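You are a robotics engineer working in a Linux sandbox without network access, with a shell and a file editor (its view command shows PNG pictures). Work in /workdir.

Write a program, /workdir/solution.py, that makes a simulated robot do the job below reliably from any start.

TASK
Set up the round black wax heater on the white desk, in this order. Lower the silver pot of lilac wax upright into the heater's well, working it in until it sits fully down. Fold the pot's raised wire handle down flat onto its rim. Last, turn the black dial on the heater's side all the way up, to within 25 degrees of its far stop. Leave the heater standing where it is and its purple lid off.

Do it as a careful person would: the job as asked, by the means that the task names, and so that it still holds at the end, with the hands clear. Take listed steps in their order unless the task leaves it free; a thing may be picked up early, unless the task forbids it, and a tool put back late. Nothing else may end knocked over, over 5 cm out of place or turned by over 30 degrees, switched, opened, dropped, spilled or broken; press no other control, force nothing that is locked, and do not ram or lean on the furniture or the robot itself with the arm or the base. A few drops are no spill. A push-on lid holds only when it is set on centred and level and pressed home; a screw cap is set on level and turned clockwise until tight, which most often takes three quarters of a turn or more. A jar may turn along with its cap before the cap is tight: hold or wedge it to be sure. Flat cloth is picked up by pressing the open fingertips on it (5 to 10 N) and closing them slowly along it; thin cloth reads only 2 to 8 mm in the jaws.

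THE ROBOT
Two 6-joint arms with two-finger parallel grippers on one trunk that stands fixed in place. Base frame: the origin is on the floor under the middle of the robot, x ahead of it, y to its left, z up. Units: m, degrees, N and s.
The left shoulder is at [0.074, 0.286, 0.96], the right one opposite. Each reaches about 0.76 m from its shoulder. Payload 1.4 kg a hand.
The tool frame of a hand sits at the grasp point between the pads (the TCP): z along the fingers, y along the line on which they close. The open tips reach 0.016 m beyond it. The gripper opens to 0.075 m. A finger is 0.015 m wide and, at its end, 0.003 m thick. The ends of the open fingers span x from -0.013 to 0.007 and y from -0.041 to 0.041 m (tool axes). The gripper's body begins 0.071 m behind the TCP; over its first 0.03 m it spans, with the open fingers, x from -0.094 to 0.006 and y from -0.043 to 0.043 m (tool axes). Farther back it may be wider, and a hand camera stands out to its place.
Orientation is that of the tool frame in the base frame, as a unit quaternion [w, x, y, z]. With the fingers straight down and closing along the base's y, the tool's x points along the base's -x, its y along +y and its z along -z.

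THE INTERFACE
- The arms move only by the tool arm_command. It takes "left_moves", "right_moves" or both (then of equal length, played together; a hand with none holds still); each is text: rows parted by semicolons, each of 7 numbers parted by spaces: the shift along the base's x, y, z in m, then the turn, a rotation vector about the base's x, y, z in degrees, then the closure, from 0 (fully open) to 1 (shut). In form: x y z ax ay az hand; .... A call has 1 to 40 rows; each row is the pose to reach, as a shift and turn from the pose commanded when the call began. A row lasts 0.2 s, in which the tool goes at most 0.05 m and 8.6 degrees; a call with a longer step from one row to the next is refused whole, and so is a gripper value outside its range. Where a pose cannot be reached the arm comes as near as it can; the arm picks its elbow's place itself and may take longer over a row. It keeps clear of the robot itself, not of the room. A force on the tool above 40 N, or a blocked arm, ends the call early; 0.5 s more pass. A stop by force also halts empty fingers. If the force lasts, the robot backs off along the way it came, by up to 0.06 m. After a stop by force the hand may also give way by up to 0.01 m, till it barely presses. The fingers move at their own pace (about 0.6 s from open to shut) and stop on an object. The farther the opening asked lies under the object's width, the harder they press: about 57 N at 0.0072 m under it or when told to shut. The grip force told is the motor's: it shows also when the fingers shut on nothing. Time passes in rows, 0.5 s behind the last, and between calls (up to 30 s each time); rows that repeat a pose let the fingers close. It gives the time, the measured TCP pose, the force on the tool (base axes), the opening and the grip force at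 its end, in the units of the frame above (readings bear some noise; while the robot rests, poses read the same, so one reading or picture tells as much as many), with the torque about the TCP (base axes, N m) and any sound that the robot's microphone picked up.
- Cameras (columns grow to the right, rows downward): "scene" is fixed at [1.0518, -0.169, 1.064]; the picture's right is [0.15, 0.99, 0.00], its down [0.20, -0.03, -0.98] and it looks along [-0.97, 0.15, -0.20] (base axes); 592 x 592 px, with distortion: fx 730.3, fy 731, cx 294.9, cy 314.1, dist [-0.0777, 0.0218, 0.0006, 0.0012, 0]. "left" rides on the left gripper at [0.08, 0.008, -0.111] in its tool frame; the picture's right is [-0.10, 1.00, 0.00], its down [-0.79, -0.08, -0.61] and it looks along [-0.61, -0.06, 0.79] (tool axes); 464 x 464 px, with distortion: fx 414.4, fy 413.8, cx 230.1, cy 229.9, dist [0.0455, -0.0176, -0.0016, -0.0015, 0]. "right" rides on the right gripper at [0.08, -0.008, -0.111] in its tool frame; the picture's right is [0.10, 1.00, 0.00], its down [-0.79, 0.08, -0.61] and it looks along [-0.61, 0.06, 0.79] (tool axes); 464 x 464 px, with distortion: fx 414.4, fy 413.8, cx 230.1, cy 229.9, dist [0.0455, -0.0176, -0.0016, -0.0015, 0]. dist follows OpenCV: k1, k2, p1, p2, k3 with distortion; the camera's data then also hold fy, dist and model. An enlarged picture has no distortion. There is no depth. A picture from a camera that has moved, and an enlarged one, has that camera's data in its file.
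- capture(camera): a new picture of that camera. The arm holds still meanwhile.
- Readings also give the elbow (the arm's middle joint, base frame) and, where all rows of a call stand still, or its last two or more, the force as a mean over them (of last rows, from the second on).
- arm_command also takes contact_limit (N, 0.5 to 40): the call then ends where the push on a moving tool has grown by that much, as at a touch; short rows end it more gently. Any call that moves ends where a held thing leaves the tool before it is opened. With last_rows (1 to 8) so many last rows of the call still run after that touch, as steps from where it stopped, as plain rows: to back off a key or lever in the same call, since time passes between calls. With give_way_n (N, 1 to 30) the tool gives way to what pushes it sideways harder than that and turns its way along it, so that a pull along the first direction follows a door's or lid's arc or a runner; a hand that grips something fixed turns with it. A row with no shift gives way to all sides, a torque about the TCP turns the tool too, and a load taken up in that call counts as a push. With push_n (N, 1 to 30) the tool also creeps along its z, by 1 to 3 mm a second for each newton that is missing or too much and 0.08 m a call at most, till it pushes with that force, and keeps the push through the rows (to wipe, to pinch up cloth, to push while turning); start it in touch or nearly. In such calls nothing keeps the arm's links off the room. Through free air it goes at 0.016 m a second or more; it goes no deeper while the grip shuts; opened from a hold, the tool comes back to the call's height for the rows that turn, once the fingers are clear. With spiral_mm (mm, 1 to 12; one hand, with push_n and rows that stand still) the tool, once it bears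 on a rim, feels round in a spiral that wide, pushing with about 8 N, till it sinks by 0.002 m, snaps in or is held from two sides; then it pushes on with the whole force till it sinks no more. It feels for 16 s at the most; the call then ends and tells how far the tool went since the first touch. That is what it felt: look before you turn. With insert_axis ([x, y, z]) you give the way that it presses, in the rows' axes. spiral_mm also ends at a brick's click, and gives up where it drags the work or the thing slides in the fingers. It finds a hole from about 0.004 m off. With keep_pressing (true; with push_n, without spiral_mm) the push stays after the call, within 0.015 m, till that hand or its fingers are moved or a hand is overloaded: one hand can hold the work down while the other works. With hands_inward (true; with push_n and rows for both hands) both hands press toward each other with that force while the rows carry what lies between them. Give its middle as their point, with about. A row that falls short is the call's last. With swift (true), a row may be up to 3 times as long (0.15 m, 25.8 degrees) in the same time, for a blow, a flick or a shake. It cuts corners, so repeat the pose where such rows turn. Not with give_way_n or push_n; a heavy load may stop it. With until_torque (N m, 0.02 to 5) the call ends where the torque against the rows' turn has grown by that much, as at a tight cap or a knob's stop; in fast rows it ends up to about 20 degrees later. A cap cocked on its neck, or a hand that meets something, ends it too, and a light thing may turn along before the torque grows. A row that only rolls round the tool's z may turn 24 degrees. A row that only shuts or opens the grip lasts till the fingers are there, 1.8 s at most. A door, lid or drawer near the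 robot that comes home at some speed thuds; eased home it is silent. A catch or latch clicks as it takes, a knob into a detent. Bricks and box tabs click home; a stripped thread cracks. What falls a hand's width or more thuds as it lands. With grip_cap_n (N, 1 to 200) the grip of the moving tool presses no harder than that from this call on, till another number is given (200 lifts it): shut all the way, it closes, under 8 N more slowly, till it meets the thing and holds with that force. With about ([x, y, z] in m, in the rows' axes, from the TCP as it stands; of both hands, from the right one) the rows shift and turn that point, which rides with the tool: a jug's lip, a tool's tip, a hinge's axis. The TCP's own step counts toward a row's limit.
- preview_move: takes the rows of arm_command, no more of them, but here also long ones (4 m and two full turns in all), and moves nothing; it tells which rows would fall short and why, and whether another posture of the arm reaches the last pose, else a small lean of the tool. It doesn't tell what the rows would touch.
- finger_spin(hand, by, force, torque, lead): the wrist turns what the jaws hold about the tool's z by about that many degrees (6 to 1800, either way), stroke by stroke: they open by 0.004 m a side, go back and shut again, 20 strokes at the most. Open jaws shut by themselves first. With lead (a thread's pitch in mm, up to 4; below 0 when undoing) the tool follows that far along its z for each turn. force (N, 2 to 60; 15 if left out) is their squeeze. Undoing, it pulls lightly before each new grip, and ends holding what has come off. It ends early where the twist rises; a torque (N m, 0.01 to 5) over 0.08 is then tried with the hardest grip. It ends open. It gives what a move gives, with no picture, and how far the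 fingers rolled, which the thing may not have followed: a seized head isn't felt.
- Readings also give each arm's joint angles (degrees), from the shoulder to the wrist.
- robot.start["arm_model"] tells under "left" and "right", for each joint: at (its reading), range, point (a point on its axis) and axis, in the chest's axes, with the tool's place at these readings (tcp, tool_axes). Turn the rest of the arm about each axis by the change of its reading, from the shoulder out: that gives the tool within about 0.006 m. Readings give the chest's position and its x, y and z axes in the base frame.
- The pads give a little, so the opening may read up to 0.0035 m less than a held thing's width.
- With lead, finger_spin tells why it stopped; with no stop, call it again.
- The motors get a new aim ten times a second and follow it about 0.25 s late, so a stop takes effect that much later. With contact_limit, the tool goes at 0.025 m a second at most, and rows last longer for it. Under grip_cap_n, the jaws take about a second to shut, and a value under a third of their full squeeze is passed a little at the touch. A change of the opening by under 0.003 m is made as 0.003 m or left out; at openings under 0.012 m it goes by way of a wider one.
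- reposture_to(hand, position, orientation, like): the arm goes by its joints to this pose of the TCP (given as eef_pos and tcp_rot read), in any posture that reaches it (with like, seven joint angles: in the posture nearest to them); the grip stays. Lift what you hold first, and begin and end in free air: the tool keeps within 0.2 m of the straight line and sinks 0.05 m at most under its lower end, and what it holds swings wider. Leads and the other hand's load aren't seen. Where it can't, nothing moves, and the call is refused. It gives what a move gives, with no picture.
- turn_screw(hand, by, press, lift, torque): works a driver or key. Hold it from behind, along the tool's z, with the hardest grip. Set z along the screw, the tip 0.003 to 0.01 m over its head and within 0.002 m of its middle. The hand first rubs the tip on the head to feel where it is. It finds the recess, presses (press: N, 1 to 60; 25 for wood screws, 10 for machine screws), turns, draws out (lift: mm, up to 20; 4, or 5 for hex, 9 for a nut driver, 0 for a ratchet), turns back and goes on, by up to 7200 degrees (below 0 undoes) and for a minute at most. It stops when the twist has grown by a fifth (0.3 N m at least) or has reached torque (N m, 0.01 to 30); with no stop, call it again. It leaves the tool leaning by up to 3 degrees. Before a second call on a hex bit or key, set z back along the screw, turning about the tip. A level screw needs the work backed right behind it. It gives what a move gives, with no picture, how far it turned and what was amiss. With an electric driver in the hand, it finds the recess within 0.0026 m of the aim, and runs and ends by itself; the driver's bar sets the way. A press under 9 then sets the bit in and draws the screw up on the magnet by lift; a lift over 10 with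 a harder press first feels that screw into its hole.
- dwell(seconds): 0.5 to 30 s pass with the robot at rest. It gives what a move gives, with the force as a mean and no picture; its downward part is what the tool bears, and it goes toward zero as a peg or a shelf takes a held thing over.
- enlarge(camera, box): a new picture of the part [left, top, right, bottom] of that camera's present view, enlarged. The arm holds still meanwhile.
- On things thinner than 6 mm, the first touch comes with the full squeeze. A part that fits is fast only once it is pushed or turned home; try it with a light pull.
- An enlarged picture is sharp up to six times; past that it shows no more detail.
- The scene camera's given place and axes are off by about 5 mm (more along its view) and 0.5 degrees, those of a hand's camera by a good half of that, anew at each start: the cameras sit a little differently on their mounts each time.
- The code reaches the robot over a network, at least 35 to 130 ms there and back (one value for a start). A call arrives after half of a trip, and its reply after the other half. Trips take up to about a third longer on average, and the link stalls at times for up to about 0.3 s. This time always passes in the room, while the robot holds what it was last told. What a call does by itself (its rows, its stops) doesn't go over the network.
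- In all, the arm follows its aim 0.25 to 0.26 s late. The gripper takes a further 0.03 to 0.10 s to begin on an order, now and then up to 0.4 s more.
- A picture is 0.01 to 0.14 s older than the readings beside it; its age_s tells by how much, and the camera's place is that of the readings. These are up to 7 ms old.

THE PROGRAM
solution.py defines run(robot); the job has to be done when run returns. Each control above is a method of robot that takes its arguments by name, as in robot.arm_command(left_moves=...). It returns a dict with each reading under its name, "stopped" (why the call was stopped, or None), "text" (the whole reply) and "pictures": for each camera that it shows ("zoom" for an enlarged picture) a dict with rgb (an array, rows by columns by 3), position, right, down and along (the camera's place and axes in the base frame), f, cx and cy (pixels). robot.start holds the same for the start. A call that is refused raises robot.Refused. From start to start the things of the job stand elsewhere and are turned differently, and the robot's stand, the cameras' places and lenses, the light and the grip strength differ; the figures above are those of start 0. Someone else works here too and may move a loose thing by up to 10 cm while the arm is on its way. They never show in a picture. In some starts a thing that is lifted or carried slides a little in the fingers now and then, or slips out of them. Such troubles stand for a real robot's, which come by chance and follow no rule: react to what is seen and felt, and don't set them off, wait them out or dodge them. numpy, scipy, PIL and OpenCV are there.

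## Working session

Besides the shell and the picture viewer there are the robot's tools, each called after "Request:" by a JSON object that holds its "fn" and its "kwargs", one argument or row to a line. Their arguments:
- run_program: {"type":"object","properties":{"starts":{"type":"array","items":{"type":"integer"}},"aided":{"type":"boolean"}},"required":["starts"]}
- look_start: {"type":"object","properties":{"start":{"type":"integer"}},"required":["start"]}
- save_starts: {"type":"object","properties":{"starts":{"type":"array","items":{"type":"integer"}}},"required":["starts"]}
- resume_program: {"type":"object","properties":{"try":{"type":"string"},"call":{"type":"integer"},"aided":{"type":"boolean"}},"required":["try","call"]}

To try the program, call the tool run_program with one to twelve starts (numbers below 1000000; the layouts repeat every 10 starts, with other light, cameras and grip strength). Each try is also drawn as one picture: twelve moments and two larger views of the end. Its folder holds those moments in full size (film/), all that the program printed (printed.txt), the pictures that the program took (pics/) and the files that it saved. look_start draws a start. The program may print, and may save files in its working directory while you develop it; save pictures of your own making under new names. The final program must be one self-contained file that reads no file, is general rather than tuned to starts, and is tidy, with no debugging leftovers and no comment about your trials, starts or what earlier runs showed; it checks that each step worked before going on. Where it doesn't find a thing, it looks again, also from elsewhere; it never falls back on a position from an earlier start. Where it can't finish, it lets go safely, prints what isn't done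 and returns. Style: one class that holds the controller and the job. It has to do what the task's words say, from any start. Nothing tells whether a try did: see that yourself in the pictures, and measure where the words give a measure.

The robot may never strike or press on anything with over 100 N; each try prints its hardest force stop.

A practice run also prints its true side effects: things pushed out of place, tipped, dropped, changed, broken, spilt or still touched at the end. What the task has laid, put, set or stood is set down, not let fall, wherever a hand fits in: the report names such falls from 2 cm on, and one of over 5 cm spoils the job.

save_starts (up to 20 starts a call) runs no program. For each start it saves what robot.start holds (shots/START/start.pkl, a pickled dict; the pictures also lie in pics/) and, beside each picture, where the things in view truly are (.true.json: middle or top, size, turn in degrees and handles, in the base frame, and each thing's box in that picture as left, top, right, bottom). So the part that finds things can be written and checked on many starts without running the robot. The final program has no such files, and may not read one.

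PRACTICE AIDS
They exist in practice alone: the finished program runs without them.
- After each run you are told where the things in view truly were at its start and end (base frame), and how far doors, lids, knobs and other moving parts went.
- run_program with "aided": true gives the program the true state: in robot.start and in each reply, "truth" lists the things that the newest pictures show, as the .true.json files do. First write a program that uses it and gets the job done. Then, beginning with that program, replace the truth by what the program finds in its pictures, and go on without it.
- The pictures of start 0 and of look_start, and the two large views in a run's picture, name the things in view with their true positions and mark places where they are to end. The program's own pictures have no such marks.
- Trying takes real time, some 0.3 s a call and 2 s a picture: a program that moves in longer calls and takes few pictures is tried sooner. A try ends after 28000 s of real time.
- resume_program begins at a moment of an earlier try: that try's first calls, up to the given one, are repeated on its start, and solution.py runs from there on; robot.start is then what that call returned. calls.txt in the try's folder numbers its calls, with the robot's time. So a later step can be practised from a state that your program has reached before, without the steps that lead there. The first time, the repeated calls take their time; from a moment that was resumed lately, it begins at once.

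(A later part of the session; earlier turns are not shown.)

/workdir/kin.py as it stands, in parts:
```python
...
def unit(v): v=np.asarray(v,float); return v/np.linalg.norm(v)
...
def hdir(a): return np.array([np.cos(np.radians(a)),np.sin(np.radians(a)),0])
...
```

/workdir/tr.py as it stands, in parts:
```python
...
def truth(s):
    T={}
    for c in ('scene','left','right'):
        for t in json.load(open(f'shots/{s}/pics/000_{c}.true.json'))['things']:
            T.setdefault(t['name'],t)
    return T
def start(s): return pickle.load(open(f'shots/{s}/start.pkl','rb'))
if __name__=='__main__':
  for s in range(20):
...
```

Request:
{"fn": "run_program", "kwargs": {
  "starts": [3],
  "aided": true
}}

```text
start 3: the program ran to its end; ended at 18 s after 24 calls; force stops 0; side effects: none; picture: runs/002_start3/film.png
truly, at the start (base frame, m): wax pot middle [0.566, -0.146, 0.773], turned 49.0 degrees; wax heater well top [0.382, 0.037, 0.764], turned -45.0 degrees; pot handle middle [0.566, -0.146, 0.846], turned to 90.0 degrees (shut 0.0, open 100.0); heater dial middle [0.42, -0.05, 0.786], turned to 0.0 degrees (shut 0.0, open 240.0); wax heater middle [0.382, 0.037, 0.783], turned -45.0 degrees; wax heater lid middle [0.219, 0.247, 0.76], turned -45.0 degrees; wax heater cord middle [0.452, 0.087, 0.747]; wax heater plug middle [0.498, 0.148, 0.76], turned -27.0 degrees; round mouse mat middle [0.529, 0.214, 0.741], turned -45.0 degrees; mouse middle [0.519, 0.27, 0.761], turned -37.0 degrees; silver striped mouse middle [0.578, 0.221, 0.761], turned -31.0 degrees; mouse cord middle [0.506, 0.314, 0.752]; scooter handlebar middle [0.414, -0.607, 0.791], turned to 0.1 degrees (shut 0.0, open -66.0)
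truly, at the end (base frame, m): wax pot middle [0.566, -0.146, 0.773], turned 49.0 degrees; wax heater well top [0.382, 0.037, 0.764], turned -45.0 degrees; pot handle middle [0.566, -0.146, 0.846], turned to 90.0 degrees (shut 0.0, open 100.0); heater dial middle [0.42, -0.05, 0.786], turned to 0.0 degrees (shut 0.0, open 240.0); wax heater middle [0.382, 0.037, 0.783], turned -45.0 degrees; wax heater cord middle [0.452, 0.087, 0.747]; wax heater plug middle [0.498, 0.148, 0.76], turned -27.0 degrees; wax heater lid middle [0.219, 0.247, 0.76], turned -45.0 degrees; round mouse mat middle [0.529, 0.214, 0.741], turned -45.0 degrees; silver striped mouse middle [0.578, 0.221, 0.761], turned -31.0 degrees; screw middle [0.313, 0.447, 0.742], turned -25.0 degrees; mouse middle [0.519, 0.27, 0.761], turned -37.0 degrees; mouse cord middle [0.506, 0.314, 0.752]; laptop power brick middle [0.7, 0.165, 0.754], turned -53.0 degrees; fn key middle [0.782, 0.039, 0.764], slid to -0.0 (shut 0.0, open 0.003); alt key middle [0.799, 0.023, 0.764], slid to -0.0 (shut 0.0, open 0.003)
truly, parts that move: pot handle turns from 0 (shut) to 100 (open) degrees: 90 at the start, 90 to 90 on the way, 90 at the end; heater dial turns from 0 (shut) to 240 (open) degrees: 0 at the start, 0 to 0 on the way, 0 at the end; scooter handlebar turns from 0 (shut) to -66 (open) degrees: 0.1 at the start, 0.1 to 0.1 on the way, 0.1 at the end; fn key slides from 0 (shut) to 3 (open) mm: -0 at the start, -0 to -0 on the way, -0 at the end; alt key slides from 0 (shut) to 3 (open) mm: -0 at the start, -0 to -0 on the way, -0 at the end; z key slides from 0 (shut) to 3 (open) mm: -0 at the start, -0 to -0 on the way, -0 at the end; x key slides from 0 (shut) to 3 (open) mm: -0 at the start, -0 to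 -0 on the way, -0 at the end
l's z of: [80.0, -60.0]
chest position: [0.0001, 0.0001, 0.9601]
chest axes: [[1.0, 0.0, 0.0], [0.0, 1.0, 0.0], [0.0, 0.0, 1.0]]
dict_keys(['stopped', 'text', 'clock', 'left_eef_pos', 'left_tcp_rot', 'left_force', 'left_ft_torque', 'left_width', 'left_grip_force', 'left_joint angles', 'left_elbow', 'left hand out of reach, approached as far as the arm can', 'right_eef_pos', 'right_tcp_rot', 'right_force', 'right_ft_torque', 'right_width', 'right_grip_force', 'right_joint angles', 'right_elbow', "left joints allow a turn about the tool's z of", 'chest position', 'chest axes', 'truth', 'pictures']) dict_keys([])
[4.5] right rows 7 at [ 0.504  -0.1568  0.9652] err mm [-2.  -0.8  2.2] deg [ 0.3  0.3 -0.5] F [-3.1, -1.7, -1.9] T [0.02, 0.03, -0.01] w 0.075 gf 0.1 q [18.1 36.5 59.5 64.4 92.6  8.1]  
[5.5] right rows 2 at [ 0.5064 -0.1559  0.9649] err mm [0.4 0.1 1.9] deg [ 0.1 -0.2  0.1] F [-4.1, -2.3, -1.5] T [0.01, 0.05, -0.05] w 0.075 gf 0.1 q [18.1 36.6 59.5 63.9 92.6  7.6]  
[7.0] right rows 4 at [ 0.4977 -0.1561  0.8751] err mm [ 1.7 -0.1 -7.9] deg [-0.5  0.8  0.1] F [5.3, 1.6, -0.2] T [0.04, 0.05, 0.02] w 0.075 gf 0.0 q [19.2 28.4 95.1 27.6 94.7  7.7]  
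[8.0] right rows 2 at [ 0.4963 -0.1559  0.883 ] err mm [0.3 0.1 0. ] deg [-0.1 -0.3  0.2] F [2.2, 0.7, -0.2] T [-0.05, -0.05, 0.02] w 0.075 gf 0.1 q [19.2 26.8 96.1 27.2 94.7  7.8]  
[10.6] right rows 9 at [0.3816 0.0369 0.9491] err mm [-0.4 -0.1  6.1] deg [ 0.5 -0.8 -0.6] F [-7.9, -8.9, -3.4] T [0.02, -0.04, -0.03] w 0.075 gf 0.1 q [46.2 48.7 41.4 79.  91.3  6.6]  
[11.5] right rows 2 at [0.3819 0.0376 0.9448] err mm [-0.1  0.6  1.8] deg [ 0.2 -0.3  0. ] F [-0.3, 0.0, 0.1] T [-0.04, -0.01, -0.02] w 0.075 gf 0.1 q [46.2 49.6 40.8 79.2 91.1  6.1]  
[14.4] right rows 11 at [ 0.4429 -0.1063  0.8838] err mm [-1.2 -1.4 -2.2] deg [-1.  -0.2  0.4] F [-4.7, -1.2, -1.1] T [-0.04, -0.03, -0.04] w 0.075 gf 0.1 q [ 21.2  38.3  75.3  68.2  61.  -93.3]  
[15.3] right rows 2 at [ 0.4437 -0.1042  0.8853] err mm [-0.4  0.7 -0.7] deg [ 0.  -0.2  0.2] F [-4.2, -0.1, 0.3] T [-0.03, -0.04, -0.02] w 0.075 gf 0.0 q [ 21.   38.2  75.1  68.2  60.1 -93.4]  
[16.7] right rows 4 at [ 0.4394 -0.085   0.8203] err mm [3.3 1.6 4.3] deg [ 0.1 -0.7  0. ] F [-0.4, 1.4, 1.8] T [-0.1, 0.04, -0.02] w 0.075 gf 0.2 q [ 20.   44.2  82.7  55.5  50.2 -94.9]  
[17.7] right rows 2 at [ 0.4353 -0.0868  0.815 ] err mm [-0.8 -0.2 -1. ] deg [-0.   0.4  0. ] F [1.5, 0.6, 0.9] T [-0.08, 0.01, -0.05] w 0.075 gf 0.0 q [ 19.8  44.6  83.3  55.5  50.1 -95. ]
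```

```bash
cd /workdir; ls runs/002_start3 runs/002_start3/*/; head -30 runs/002_start3/printed.txt | cut -c1-300; cat > mont.py <<'E'
import sys,pickle,numpy as np,cv2
from PIL import Image
def load(f):
    if f.endswith('.pkl'): return pickle.load(open(f,'rb'))['pic']['rgb']
    return np.array(Image.open(f).convert('RGB'))
def mont(ims,out,cols=3,size=500,gamma=1.0,names=None):
    t=[]
    for i,im in enumerate(ims):
        im=cv2.resize(im,(size,int(size*im.shape[0]/im.shape[1])),interpolation=cv2.INTER_AREA if im.shape[1]>size else cv2.INTER_CUBIC)
        im=(255*(im/255.)**gamma).astype(np.uint8); c=np.zeros((size,size,3),np.uint8); c[:im.shape[0]]=im[:size]
        if names: cv2.putText(c,names[i][-28:],(4,14),0,0.45,(255,255,0),1)
        t.append(c)
    while len(t)%cols: t.append(np.zeros_like(t[0]))
    Image.fromarray(np.vstack([np.hstack(t[i:i+cols]) for i in range(0,len(t),cols)])).save(out)
if __name__=='__main__':
    cols,size,gamma=int(sys.argv[1]),int(sys.argv[2]),float(sys.argv[3]); fs=sys.argv[4:]
    mont([load(f) for f in fs],'/workdir/view/m.png',cols,size,gamma,fs)
E
cd runs/002_start3; python3 ../../mont.py 3 560 0.7 s_pot.pkl s_heat.pkl s_dial.pkl hz_pot.pkl h_pot2.pkl h_heat.pkl h_dial.pkl hz_dial.pkl s2.pkl
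```

```text
runs/002_start3:
calls.txt
film
film.png
h_dial.pkl
h_heat.pkl
h_pot.pkl
h_pot2.pkl
hz_dial.pkl
hz_pot.pkl
hz_pot2.pkl
pics
printed.txt
s1.pkl
s2.pkl
s_dial.pkl
s_heat.pkl
s_pot.pkl
solution.py

runs/002_start3/film/:
00_0s.png
01_0s.png
02_0s.png
03_5s.png
04_6s.png
05_6s.png
06_12s.png
07_12s.png
08_17s.png
09_18s.png
10_18s.png
11_18s.png

runs/002_start3/pics/:
000_left.json
000_left.png
000_right.json
000_right.png
000_scene.json
000_scene.png
001_scene.json
001_scene.png
002_zoom.json
002_zoom.png
003_zoom.json
003_zoom.png
004_zoom.json
004_zoom.png
009_right.json
009_right.png
010_scene.json
010_scene.png
011_zoom.json
011_zoom.png
014_right.json
014_right.png
015_zoom.json
015_zoom.png
019_right.json
019_right.png
025_right.json
025_right.png
026_zoom.json
026_zoom.png
027_scene.json
027_scene.png
<class 'list'> ['wax pot', 'wax heater well', 'pot handle', 'heater dial', 'wax heater', 'wax heater lid', 'wax heater cord', 'wax heater plug', 'round mouse mat', 'mouse', 'silver striped mouse', 'mouse cord', 'scooter handlebar']
[2.5] left rows 10 at [0.2715 0.2537 1.0323] err mm [  1.5 -46.3 -17.7] deg [ 0.7  0.  -0.1] F [1.5, -1.1, -0.7] T [0.07, -0.06, 0.03] w 0.075 gf 0.0 q [10.7 -1.6 94.2 87.5 90.7 10.6]  
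clock: 2.5
left_eef_pos: [0.2715, 0.2537, 1.0323]
left_tcp_rot: [0.0, 0.001, 1.0, 0.006]
left_force: [1.5, -1.1, -0.7]
left_ft_torque: [0.07, -0.06, 0.03]
left_width: 0.075
left_grip_force: 0.0
left_joint angles: [10.7, -1.6, 0.0, 94.2, 87.5, 90.7, 10.6]
left_elbow: [0.0728, 0.298, 1.2241]
left hand out of reach, approached as far as the arm can: row 8 (row 8: joint 4 at its end (1 is at the shoulder); short by 0.02 m and 0.0 degrees)
right_eef_pos: [0.3505, -0.2304, 0.9794]
right_tcp_rot: [-0.001, -0.001, 1.0, 0.004]
right_force: [-1.0, -0.1, -0.8]
right_ft_torque: [0.0, -0.02, 0.03]
right_width: 0.075
right_grip_force: 0.0
right_joint angles: [11.5, 15.2, 0.0, 87.5, 77.3, 89.5, 11.5]
right_elbow: [0.1469, -0.282, 1.2149]
left joints allow a turn about the tool's z of: [80.0, -60.0]
chest position: [0.0001, 0.0001, 0.9601]
chest axes: [[1.0, 0.0, 0.0], [0.0, 1.0, 0.0], [0.0, 0.0, 1.0]]
dict_keys(['stopped', 'text', 'clock', 'left_eef_pos', 'left_tcp_rot', 'left_force', 'left_ft_torque', 'left_width', 'left_grip_force', 'left_joint angles', 'left_elbow', 'left hand out of reach, approached as far as the arm can', 'right_eef_pos', 'right_tcp_rot', 'right_force', 'right_ft_torque', '
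[4.5] right rows 7 at [ 0.504  -0.1568  0.9652] err mm [-2.  -0.8  2.2] deg [ 0.3  0.3 -0.5] F [-3.1, -1.7, -1.9] T [0.02, 0.03, -0.01] w 0.075 gf 0.1 q [18.1 36.5 59.5 64.4 92.6  8.1]  
[5.5] right rows 2 at [ 0.5064 -0.1559  0.9649] err mm [0.4 0.1 1.9] deg [ 0.1 -0.2  0.1] F [-4.1, -2.3, -1.5] T [0.01, 0.05, -0.05] w 0.075 gf 0.1 q [18.1 36.6 59.5 63.9 92.6  7.6]  
[7.0] right rows 4 at [ 0.4977 -0.1561  0.8751] err mm [ 1.7 -0.1 -7.9] deg [-0.5  0.8  0.1] F [5.3, 1.6, -0.2] T [0.04, 0.05, 0.02] w 0.075 gf 0.0 q [19.2 28.4 95.1 27.6 94.7  7.7]  
[8.0] right rows 2 at [ 0.4963 -0.1559  0.883 ] err mm [0.3 0.1 0. ] deg [-0.1 -0.3  0.2] F [2.2, 0.7, -0.2] T [-0.05, -0.05, 0.02] w 0.075 gf 0.1 q [19.2 26.8 96.1 27.2 94.7  7.8]  
[10.6] right rows 9 at [0.3816 0.0369 0.9491] err mm [-0.4 -0.1  6.1] deg [ 0.5 -0.8 -0.6] F [-7.9, -8.9, -3.4] T [0.02, -0.04, -0.03] w 0.075 gf 0.1 q [46.2 48.7 41.4 79.  91.3  6.6]  
[11.5] right rows 2 at [0.3819 0.0376 0.9448] err mm [-0.1  0.6  1.8] deg [ 0.2 -0.3  0. ] F [-0.3, 0.0, 0.1] T [-0.04, -0.01, -0.02] w 0.075 gf 0.1 q [46.2 49.6 40.8 79.2 91.1  6.1]  
```

View /workdir/view/m.png

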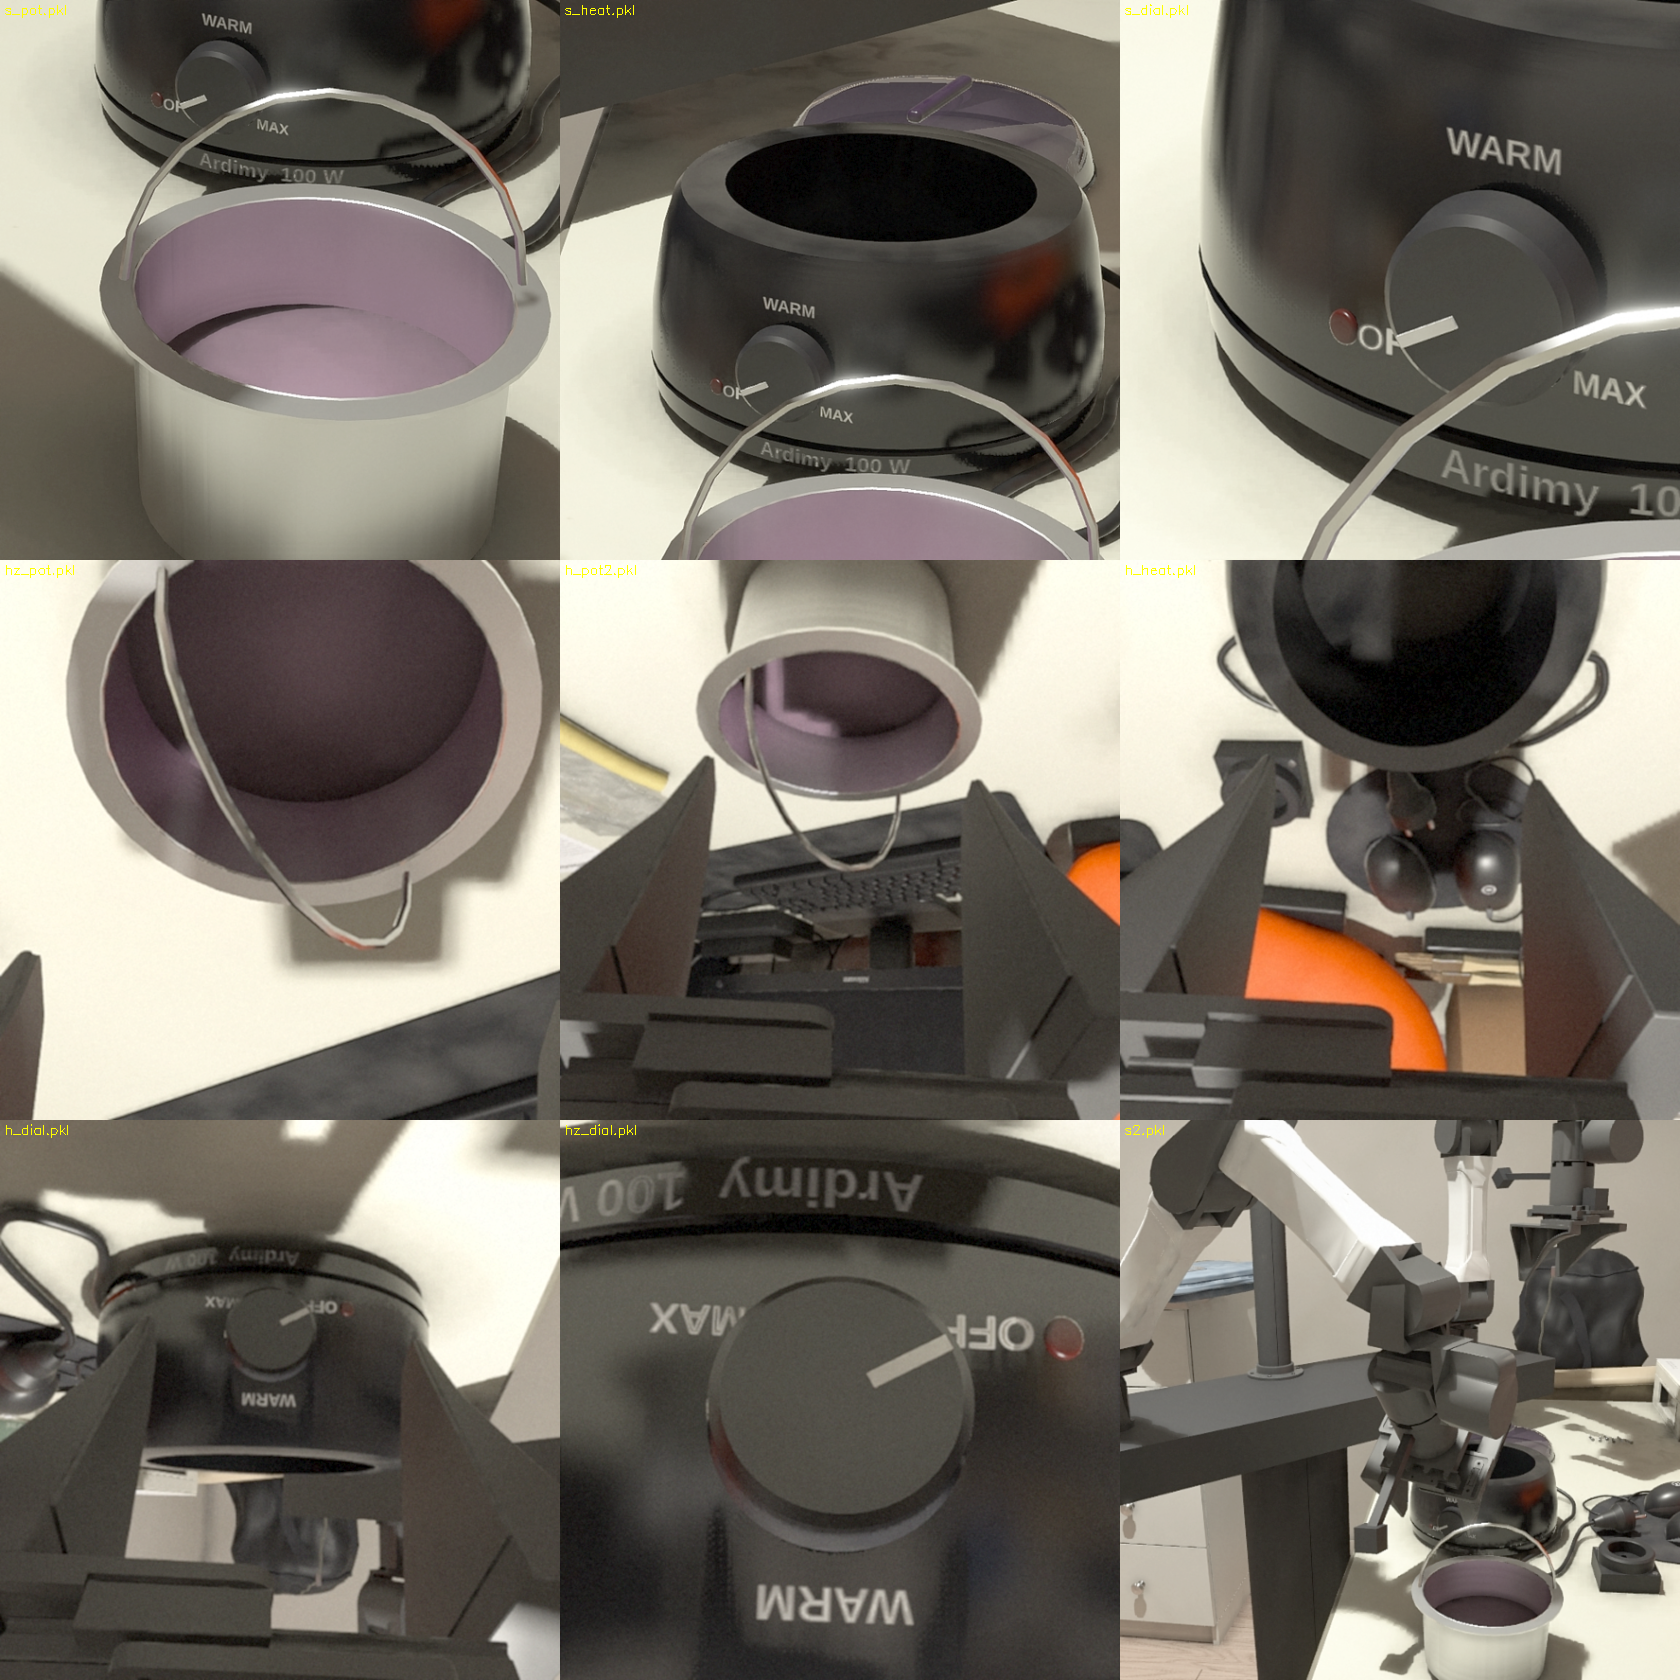

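```bash
cd /workdir; cat > vis0.py <<'E'
import numpy as np,cv2,pickle
from kin import *
from scipy.optimize import least_squares
from scipy.ndimage import map_coordinates
from PIL import Image
np.set_printoptions(precision=4,suppress=True,linewidth=200)
def L(f): return pickle.load(open(f,'rb'))
def proj(pic,P):
    d=np.asarray(P)-pic['position']; z=d@pic['along']; x=d@pic['right']/z; y=d@pic['down']/z
    k=pic.get('dist')
    if k is not None:
        r2=x*x+y*y; g=1+k[0]*r2+k[1]*r2*r2
        x,y=x*g+2*k[2]*x*y+k[3]*(r2+2*x*x), y*g+k[2]*(r2+2*y*y)+2*k[3]*x*y
    return np.stack([pic['cx']+pic['f']*x,pic['cy']+pic.get('fy',pic['f'])*y],-1)
def circ(c,r,n=120):
    a=np.linspace(0,2*np.pi,n,endpoint=False); return np.asarray(c)+r*np.c_[np.cos(a),np.sin(a),0*a]
def draw(pic,curves,scale=2,gamma=0.7):
    im=cv2.resize((255*(pic['rgb']/255.)**gamma).astype(np.uint8),None,fx=scale,fy=scale,interpolation=cv2.INTER_CUBIC)
    for C in curves:
        for u,v in (proj(pic,C)+0.5)*scale-0.5:
            if abs(u)<5000 and abs(v)<5000: cv2.circle(im,(int(round(u)),int(round(v))),1,(255,0,0),-1)
    return im
E
python3 - <<'E'
from vis0 import *
for n in ('s_pot','s_heat','hz_pot'):
    d=L(f'runs/002_start3/{n}.pkl'); print(d['box'],{k:(v if k!='rgb' else v.shape) for k,v in d['pic'].items()})
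p=L('runs/002_start3/s_pot.pkl')['pic']; c=np.array([0.566,-0.146,0])
a=np.linspace(0,np.pi,13); hd=c+[0,0,0.809]+np.outer(np.cos(a)*0.05,hdir(49))+np.outer(np.sin(a)*0.059,Z)
i1=draw(p,[circ(c+[0,0,0.806],0.0535),circ(c+[0,0,0.806],0.045),circ(c+[0,0,0.74],0.045),hd])
p=L('runs/002_start3/s_heat.pkl')['pic']; c=np.array([0.382,0.037,0])
i2=draw(p,[circ(c+[0,0,0.827],0.056),circ(c+[0,0,0.827],0.072),circ(c+[0,0,0.755],0.088)])
Image.fromarray(np.hstack([i1,i2])).resize((1800,900)).save('view/m.png')
E
```

```text
[np.float64(273.92754360881423), np.float64(394.21695808685286), np.float64(471.7105855219614), np.float64(592.0)] {'position': array([ 0.9421, -0.5372,  1.1251]), 'right': array([0.6355, 0.7721, 0.    ]), 'down': array([ 0.2291, -0.1885, -0.955 ]), 'along': array([-0.7373,  0.6069, -0.2967]), 'f': 2217.4, 'cx': 66.6, 'cy': -235.0, 'age_s': 0.103, 'rgb': (592, 592, 3)}
[np.float64(275.13946107884215), np.float64(296.746719313836), np.float64(467.46694696965426), np.float64(489.07420520464814)] {'position': array([ 0.9421, -0.5372,  1.1251]), 'right': array([0.6355, 0.7721, 0.    ]), 'down': array([ 0.2291, -0.1885, -0.955 ]), 'along': array([-0.7373,  0.6069, -0.2967]), 'f': 2300.9, 'cx': 62.2, 'cy': 55.2, 'age_s': 0.106, 'rgb': (592, 592, 3)}
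[np.float64(111.68749840199673), np.float64(0.0), np.float64(342.22276189701597), np.float64(230.53526349501922)] {'position': array([ 0.3953, -0.1835,  1.0419]), 'right': array([-0.2654,  0.9637, -0.0311]), 'down': array([0.506 , 0.1666, 0.8463]), 'along': array([ 0.8207,  0.2089, -0.5317]), 'f': 835.4, 'cx': 238.8, 'cy': 460.4, 'age_s': 0.026, 'rgb': (464, 464, 3)}
```

View /workdir/view/m.png

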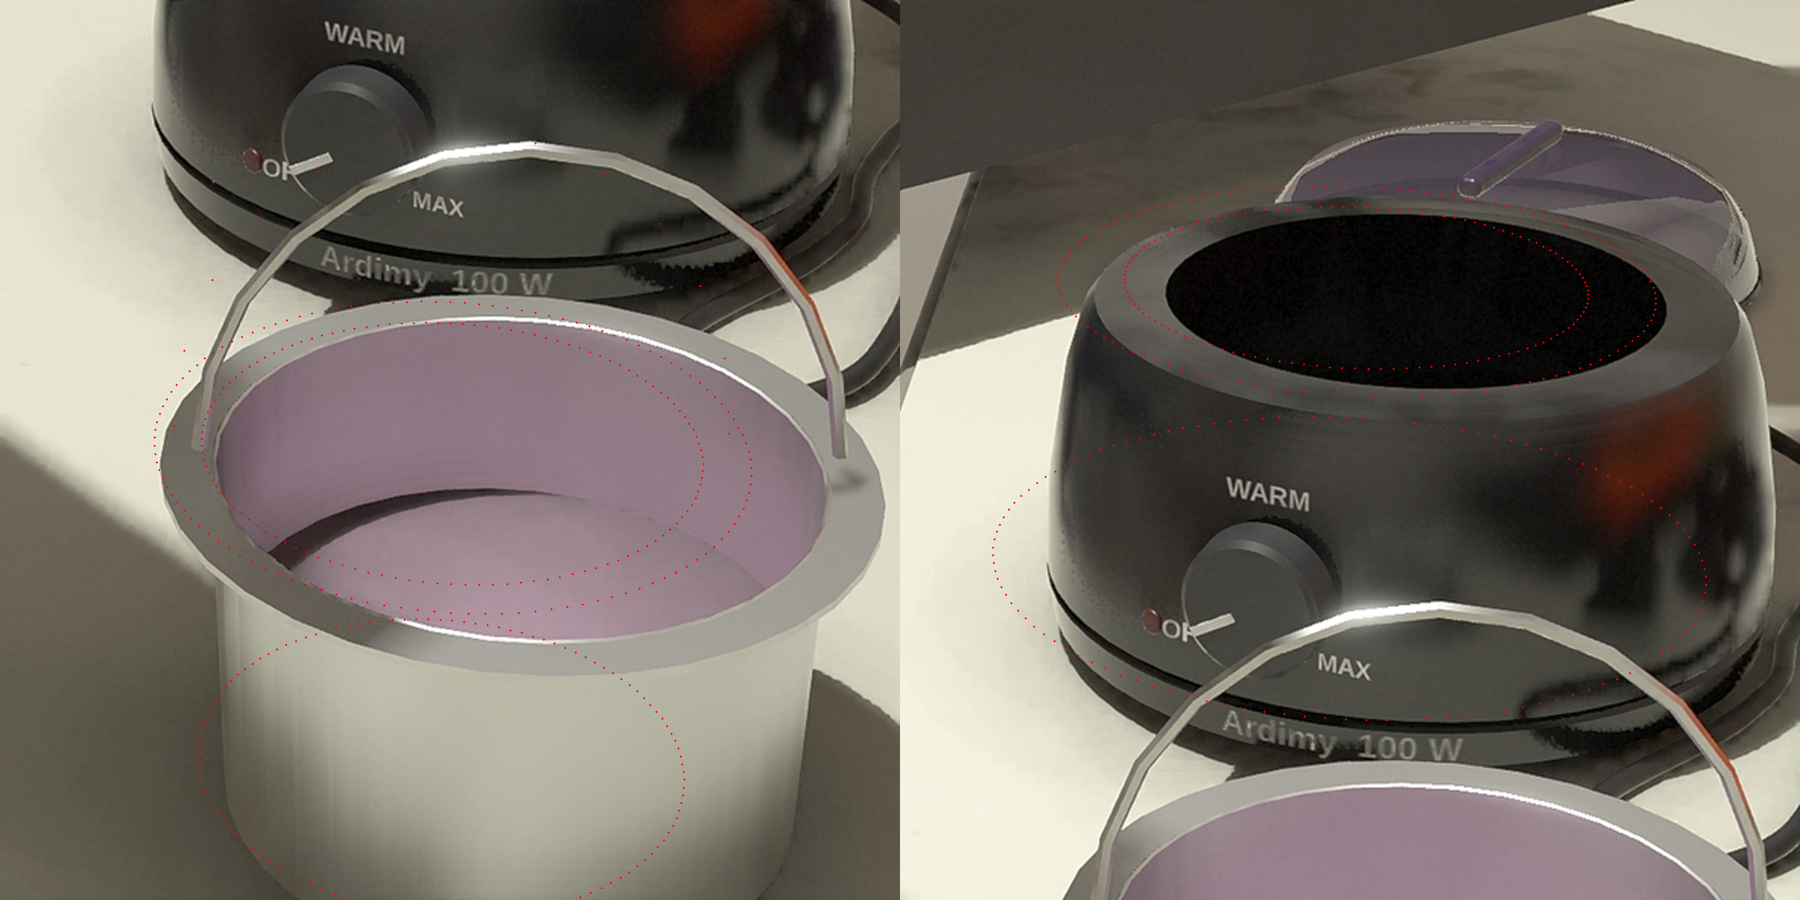

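```bash
cd /workdir; cat >> vis0.py <<'E'
def lilac(rgb):
    f=cv2.GaussianBlur(rgb.astype(np.float32),(0,0),1.0)
    return (np.minimum(f[...,0],f[...,2])-f[...,1])/(f.mean(2)+20)
def magenta(rgb):
    f=cv2.GaussianBlur(rgb.astype(np.float32),(0,0),1.0)
    return ((f[...,0]+f[...,2])/2-f[...,1])/(f.mean(2)+20)
E
python3 - <<'E'
from vis0 import *; from tr import *; from mont import mont
ims=[]
for s in (0,1,4,7,8,15):
    d=start(s)
    for c in('scene','right','left'):
        m=magenta(d['pictures'][c]['rgb']); l=lilac(d['pictures'][c]['rgb'])
        ims.append(np.clip(np.stack([m*1000+40,l*1000+40,l*0],-1),0,255).astype(np.uint8))
mont(ims,'view/m.png',6,300)
E
```

```text
(no output)
```

View /workdir/view/m.png

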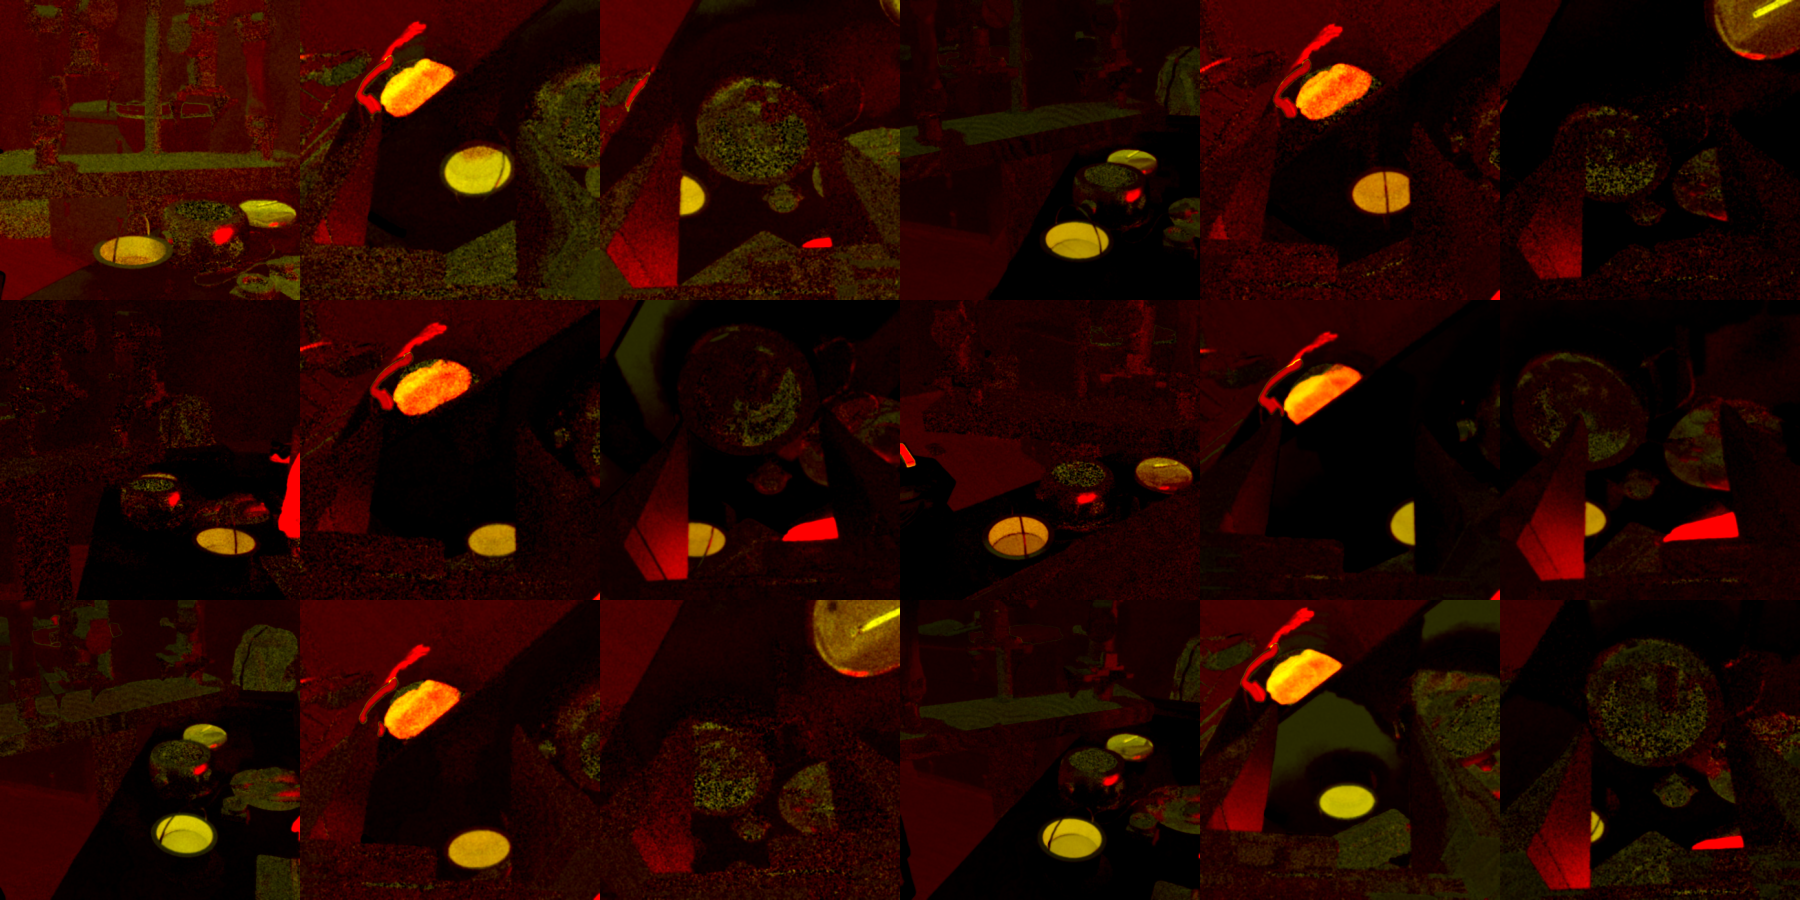

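```bash
cd /workdir; cat > vis1.py <<'E'
import cv2
from scipy.optimize import least_squares
from scipy.ndimage import map_coordinates
MOUTH_R=0.0545
def project(pic,P):
    d=np.asarray(P)-pic['position']; z=np.maximum(d@pic['along'],1e-3); x=d@pic['right']/z; y=d@pic['down']/z
    k=pic.get('dist')
    if k is not None:
        r2=np.minimum(x*x+y*y,1.0); g=1+k[0]*r2+k[1]*r2*r2
        x,y=x*g+2*k[2]*x*y+k[3]*(r2+2*x*x), y*g+k[2]*(r2+2*y*y)+2*k[3]*x*y
    return np.stack([pic['cx']+pic['f']*x,pic['cy']+pic.get('fy',pic['f'])*y],-1)
def rays(pic,uv):
    K=np.array([[pic['f'],0,pic['cx']],[0,pic.get('fy',pic['f']),pic['cy']],[0,0,1]])
    xy=cv2.undistortPoints(np.asarray(uv,float).reshape(-1,1,2),K,pic.get('dist')).reshape(-1,2)
    d=xy[:,:1]*pic['right']+xy[:,1:]*pic['down']+pic['along']
    return d/np.linalg.norm(d,axis=1,keepdims=True)
def sample(img,uv,fill=np.nan):
    return map_coordinates(img,[uv[...,1],uv[...,0]],order=1,cval=fill)
def lilac(rgb,s=1.0):
    f=cv2.GaussianBlur(rgb.astype(np.float32),(0,0),s)
    return (np.minimum(f[...,0],f[...,2])-f[...,1])/(f.mean(2)+20)
def ring(c,n,r,count=120):
    a=np.linspace(0,2*np.pi,count,endpoint=False); u=unit(np.cross([0,1,0],n)); v=np.cross(n,u)
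    return c+r*(np.outer(np.cos(a),u)+np.outer(np.sin(a),v))
def normals(uv):
    t=np.roll(uv,-1,0)-np.roll(uv,1,0); n=np.c_[t[:,1],-t[:,0]]; n/=np.linalg.norm(n,axis=1,keepdims=True)+1e-9
    return n*np.sign(np.sum(n*(uv-uv.mean(0))))
def ring_miss(pic,d,c,n,r):
    """signed pixel distance of rays d from the circle"""
    o=pic['position']; t=((c-o)@n)/(d@n); e=o+t[:,None]*d-c; rho=np.linalg.norm(e,axis=1); e/=rho[:,None]
    g=t[:,None]*(e-np.outer((e*d).sum(1)/(d@n),n))
    return (rho-r)/np.linalg.norm(g,axis=1)*pic['f']
def fit_ring(pic,uv,c,n,r,lean=0.1,scale=0.7):
    d=rays(pic,uv); 
    def res(x): return np.r_[ring_miss(pic,d,x[:3],unit([x[3],x[4],1]),r),x[3:]/lean*scale]
    x=least_squares(res,np.r_[c,n[:2]/n[2]],loss='cauchy',f_scale=scale,x_scale=[.01,.01,.01,.1,.1],max_nfev=40).x
    return x[:3],unit([x[3],x[4],1]),res(x)[:-2]
def edges(img,uv,nrm,reach,least):
    s=np.arange(-reach,reach+0.01,0.5)
    prof=np.nan_to_num(-np.gradient(sample(img,uv[:,None]+s[None,:,None]*nrm[:,None]),0.5,axis=1))
    k=np.clip(prof.argmax(1),1,len(s)-2); i=np.arange(len(uv)); a,b,c=prof[i,k-1],prof[i,k],prof[i,k+1]
    ok=(b>least)&(b>=a)&(b>=c)
    off=s[k]+0.25*(a-c)/np.minimum(a-2*b+c,-1e-9)
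    return (uv+off[:,None]*nrm)[ok]
def find_mouths(pic,lean=0.1):
    img=lilac(pic['rgb']); out=[]
    mask=cv2.morphologyEx((img>0.045).astype(np.uint8),cv2.MORPH_OPEN,np.ones((3,3),np.uint8))
    mask=cv2.morphologyEx(mask,cv2.MORPH_CLOSE,cv2.getStructuringElement(cv2.MORPH_ELLIPSE,(15,15)))
    for cont in cv2.findContours(mask,cv2.RETR_EXTERNAL,cv2.CHAIN_APPROX_NONE)[0]:
        if cv2.contourArea(cont)<500: continue
        uv=cont[:,0].astype(float); uv=uv[((uv>1)&(uv<len(img)-2)).all(1)]
        if len(uv)<40: continue
        uv=uv[::max(1,len(uv)//150)]; d=rays(pic,uv); mid=unit(d.mean(0))
        if mid[2]>-0.08: continue
        c=pic['position']+mid*MOUTH_R/np.sqrt(1-(d@mid).min()**2)
        c,n,_=fit_ring(pic,uv,c,Z,MOUTH_R,lean,2.0)
        for reach in (6,3):
            uv=project(pic,ring(c,n,MOUTH_R)); pts=edges(img,uv,normals(uv),reach,0.008)
            if len(pts)<30: break
            c,n,miss=fit_ring(pic,pts,c,n,MOUTH_R,lean)
        else:
            out.append(dict(c=c,n=n,cover=(np.abs(miss)<1.2).sum()/120,rms=np.median(np.abs(miss))))
    return out
E
cat > t2.py <<'E'
from vis0 import *; from tr import *
exec(open('vis1.py').read())
for s in range(20):
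    d=start(s); c=np.array(truth(s)['wax pot']['centre']); c[2]=0.806
    for cam in('scene','right'):
        for m in find_mouths(d['pictures'][cam]):
            if m['cover']>0.4: print(s,cam,np.round((m['c']-c)*1e3,1),np.round(np.degrees(m['n'][:2]),1),round(m['cover'],2),round(m['rms'],2))
c=np.array([0.566,-0.146,0.806])
for n in('s_pot','h_pot','hz_pot','h_pot2','hz_pot2'):
    for m in find_mouths(L(f'runs/002_start3/{n}.pkl')['pic']): print(n,np.round((m['c']-c)*1e3,1),np.round(np.degrees(m['n'][:2]),1),round(m['cover'],2),round(m['rms'],2))
E
time python3 t2.py
```

```text
0 scene [ -7.8   4.2 -10.1] [-0.2  0.4] 0.94 0.28
0 scene [-66.2 265.   21.6] [ 3.5 -2.8] 0.68 0.38
0 right [-0.3 -1.7 -6.5] [2.4 1.9] 0.97 0.19
0 right [-129.5 -108.9  -30.5] [25.3 33. ] 0.45 0.74
1 scene [ -8.6   8.8 -13.2] [-0.5  0.5] 0.97 0.12
1 scene [-159.6  262.4   30.2] [-3.7  3. ] 0.42 0.61
1 right [  2.1   6.7 -15.2] [1.1 0.1] 0.81 0.16
1 right [-163.2  -96.4  -51.3] [20.1 29.1] 0.57 0.46
2 scene [-16.9  20.  -11.7] [0.1 0.1] 1.0 0.14
2 right [  6.7  17.5 -11.2] [ 0.3 -1.9] 0.9 0.31
2 right [-236.9  -54.5  -79.4] [26.1 21.3] 0.48 0.63
3 scene [ 6.7 10.3 -5.3] [-0.5  0.1] 0.99 0.14
3 scene [-328.5  396.6  -32.6] [-5.7  3.9] 0.71 0.45
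3 right [ 6.6 13.1 -7.3] [-0.3  1.5] 0.61 0.23
3 right [-157.3  -90.8  -51. ] [29.9 31.1] 0.49 0.76
4 scene [ 4.1  5.4 -5.6] [0.1 0.3] 0.88 0.19
4 right [ 79.7  -5.5 -42.1] [-4.4  0.3] 0.68 0.33
4 right [-286.9 -164.8  -27.4] [25.9 23.9] 0.59 0.84
5 scene [-10.2   2.8  -6.9] [-0.2  0.1] 1.0 0.1
5 scene [-310.8  334.7    7.7] [-2.9  0.3] 0.51 0.62
5 right [ -5.8 -22.9 -29. ] [5.1 2.1] 0.88 0.18
5 right [-215.6 -127.7 -105.2] [32.1 34.3] 0.61 0.51
6 scene [ -1.8  18.2 -12.5] [0.1 1. ] 0.99 0.14
6 right [-273.2 -159.6  -40.5] [23.5 26.1] 0.57 0.56
7 scene [ -9.9  -2.9 -13.2] [-0.8  0.3] 0.99 0.13
7 right [ 409.5  100.7 -275.4] [-31.   27.5] 0.61 0.52
7 right [-156.5 -180.7  -55.5] [31.6 29.9] 0.52 0.76
8 scene [-16.4   7.5 -11.5] [0.3 0.3] 0.96 0.12
8 scene [-269.9  242.5   44.6] [-0.6 -3.2] 0.7 0.43
8 right [15.2 10.5 19.3] [-3.2  1.5] 1.0 0.11
8 right [-225.1 -105.6  -42.8] [21.5 31. ] 0.53 0.63
9 scene [ -3.7  11.8 -11.1] [-0.3  0.6] 1.0 0.14
9 scene [-253.   228.8   20.5] [-2.7 -1.9] 0.66 0.47
9 right [11.3  0.3 -1.2] [ 0.3 -2.1] 0.98 0.14
9 right [-193.8 -100.2  -76.3] [25.6 26. ] 0.54 0.63
10 scene [-5.1  5.4 -9. ] [-0.5  0.4] 0.99 0.14
10 scene [-141.6  290.8    7.1] [-0.5  1.8] 0.68 0.45
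10 right [ 103.6   35.1 -138.7] [-17.5  11.2] 0.52 0.39
10 right [ 167.7  173.9 -289.5] [ 13.9 -43.3] 0.45 0.74
10 right [ -82.1 -143.6  -70.5] [28.9 24.6] 0.49 0.81
11 scene [ -4.7   6.5 -11. ] [0.1 0.6] 0.95 0.25
11 scene [-313.8  388.6  -40. ] [-9.8 -4.1] 0.54 0.54
11 right [-2.4  7.1 -7.5] [ 1.5 -0.4] 0.9 0.23
11 right [-161.2  -83.7  -57.7] [23.6 24.8] 0.52 0.67
12 scene [-11.6   2.5 -11. ] [0.1 0.9] 0.99 0.13
12 right [-0.8 14.8 -4.6] [ 1.3 -0.8] 0.78 0.19
12 right [-229.1  -86.2  -43.2] [23.3 22.7] 0.63 0.64
13 scene [17.1  7.1 -8.2] [ 0.8 -1.1] 0.88 0.3
13 right [ 0.9 10.8  2. ] [ 1.  -0.1] 0.98 0.14
13 right [-161.1  -77.9  -62.2] [31.1 33.4] 0.46 0.84
14 scene [ -6.1  11.2 -19.6] [-0.4  0.6] 1.0 0.13
14 scene [-264.7  224.9   37.4] [ 0.6 -4.8] 0.72 0.35
14 right [ 15.4 -11.7 -10.6] [ 1.6 -3.2] 0.79 0.31
14 right [-300.7 -130.4  -60.9] [29.2 27.7] 0.52 0.52
15 scene [ 0.4  4.5 -7.5] [-0.7  0.3] 0.98 0.13
15 scene [-340.4  325.7  -25.7] [-0.6 -8.7] 0.55 0.34
15 right [-12.5 -27.8 -34.8] [6.  2.9] 1.0 0.13
15 right [-245.4 -128.   -81.2] [24.1 33.3] 0.52 0.77
16 scene [-19.1  20.5  -6.7] [0.5 0.8] 0.98 0.16
16 right [  8.   34.  -21.7] [0.8 2. ] 0.76 0.2
16 right [-268.9 -132.1  -80.9] [17.4 33.6] 0.49 0.8
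17 scene [-16.3   6.5 -17.4] [ 0.7 -0. ] 0.98 0.24
17 scene [-243.   227.6   10. ] [ 1.3 -6.4] 0.71 0.38
17 right [12.6  2.8 19. ] [-2.6 -1.7] 0.98 0.17
17 right [-144.1 -147.8 -140. ] [38.1 36.4] 0.69 0.46
18 scene [-2.7  7.7 -3.3] [0.1 0.7] 1.0 0.1
18 scene [-245.   287.4   29.9] [ 0.9 -4.6] 0.77 0.32
18 right [10.5 14.5 15. ] [-2.5  1.7] 0.87 0.21
18 right [-198.3  -99.1  -95.2] [24.1 34.7] 0.42 0.99
19 scene [-14.4   5.2 -11.8] [0.8 0.5] 0.98 0.13
19 scene [-238.2  234.5   36.3] [-1.4 -1. ] 0.58 0.47
19 right [14.8  1.1 -0.4] [-0.5 -1.5] 0.84 0.13
19 right [-183.9 -121.9  -43.4] [28.  26.9] 0.5 0.73
s_pot [ 8.2  9.3 -4.4] [-0.4  0.1] 0.95 0.22
h_pot [ 283.3  -27.2 -325.2] [  7.6 -44.4] 0.64 0.42
hz_pot [  901.8   267.8 -1034.6] [19.7 12.3] 0.38 0.48
hz_pot [ 274.   -23.4 -306.1] [  9.5 -41.1] 0.55 0.57
hz_pot2 [ 53.8  16.5 -15.3] [15.5  2.9] 0.21 0.57
real	0m2.418s
user	0m2.507s
sys	0m0.096s
```

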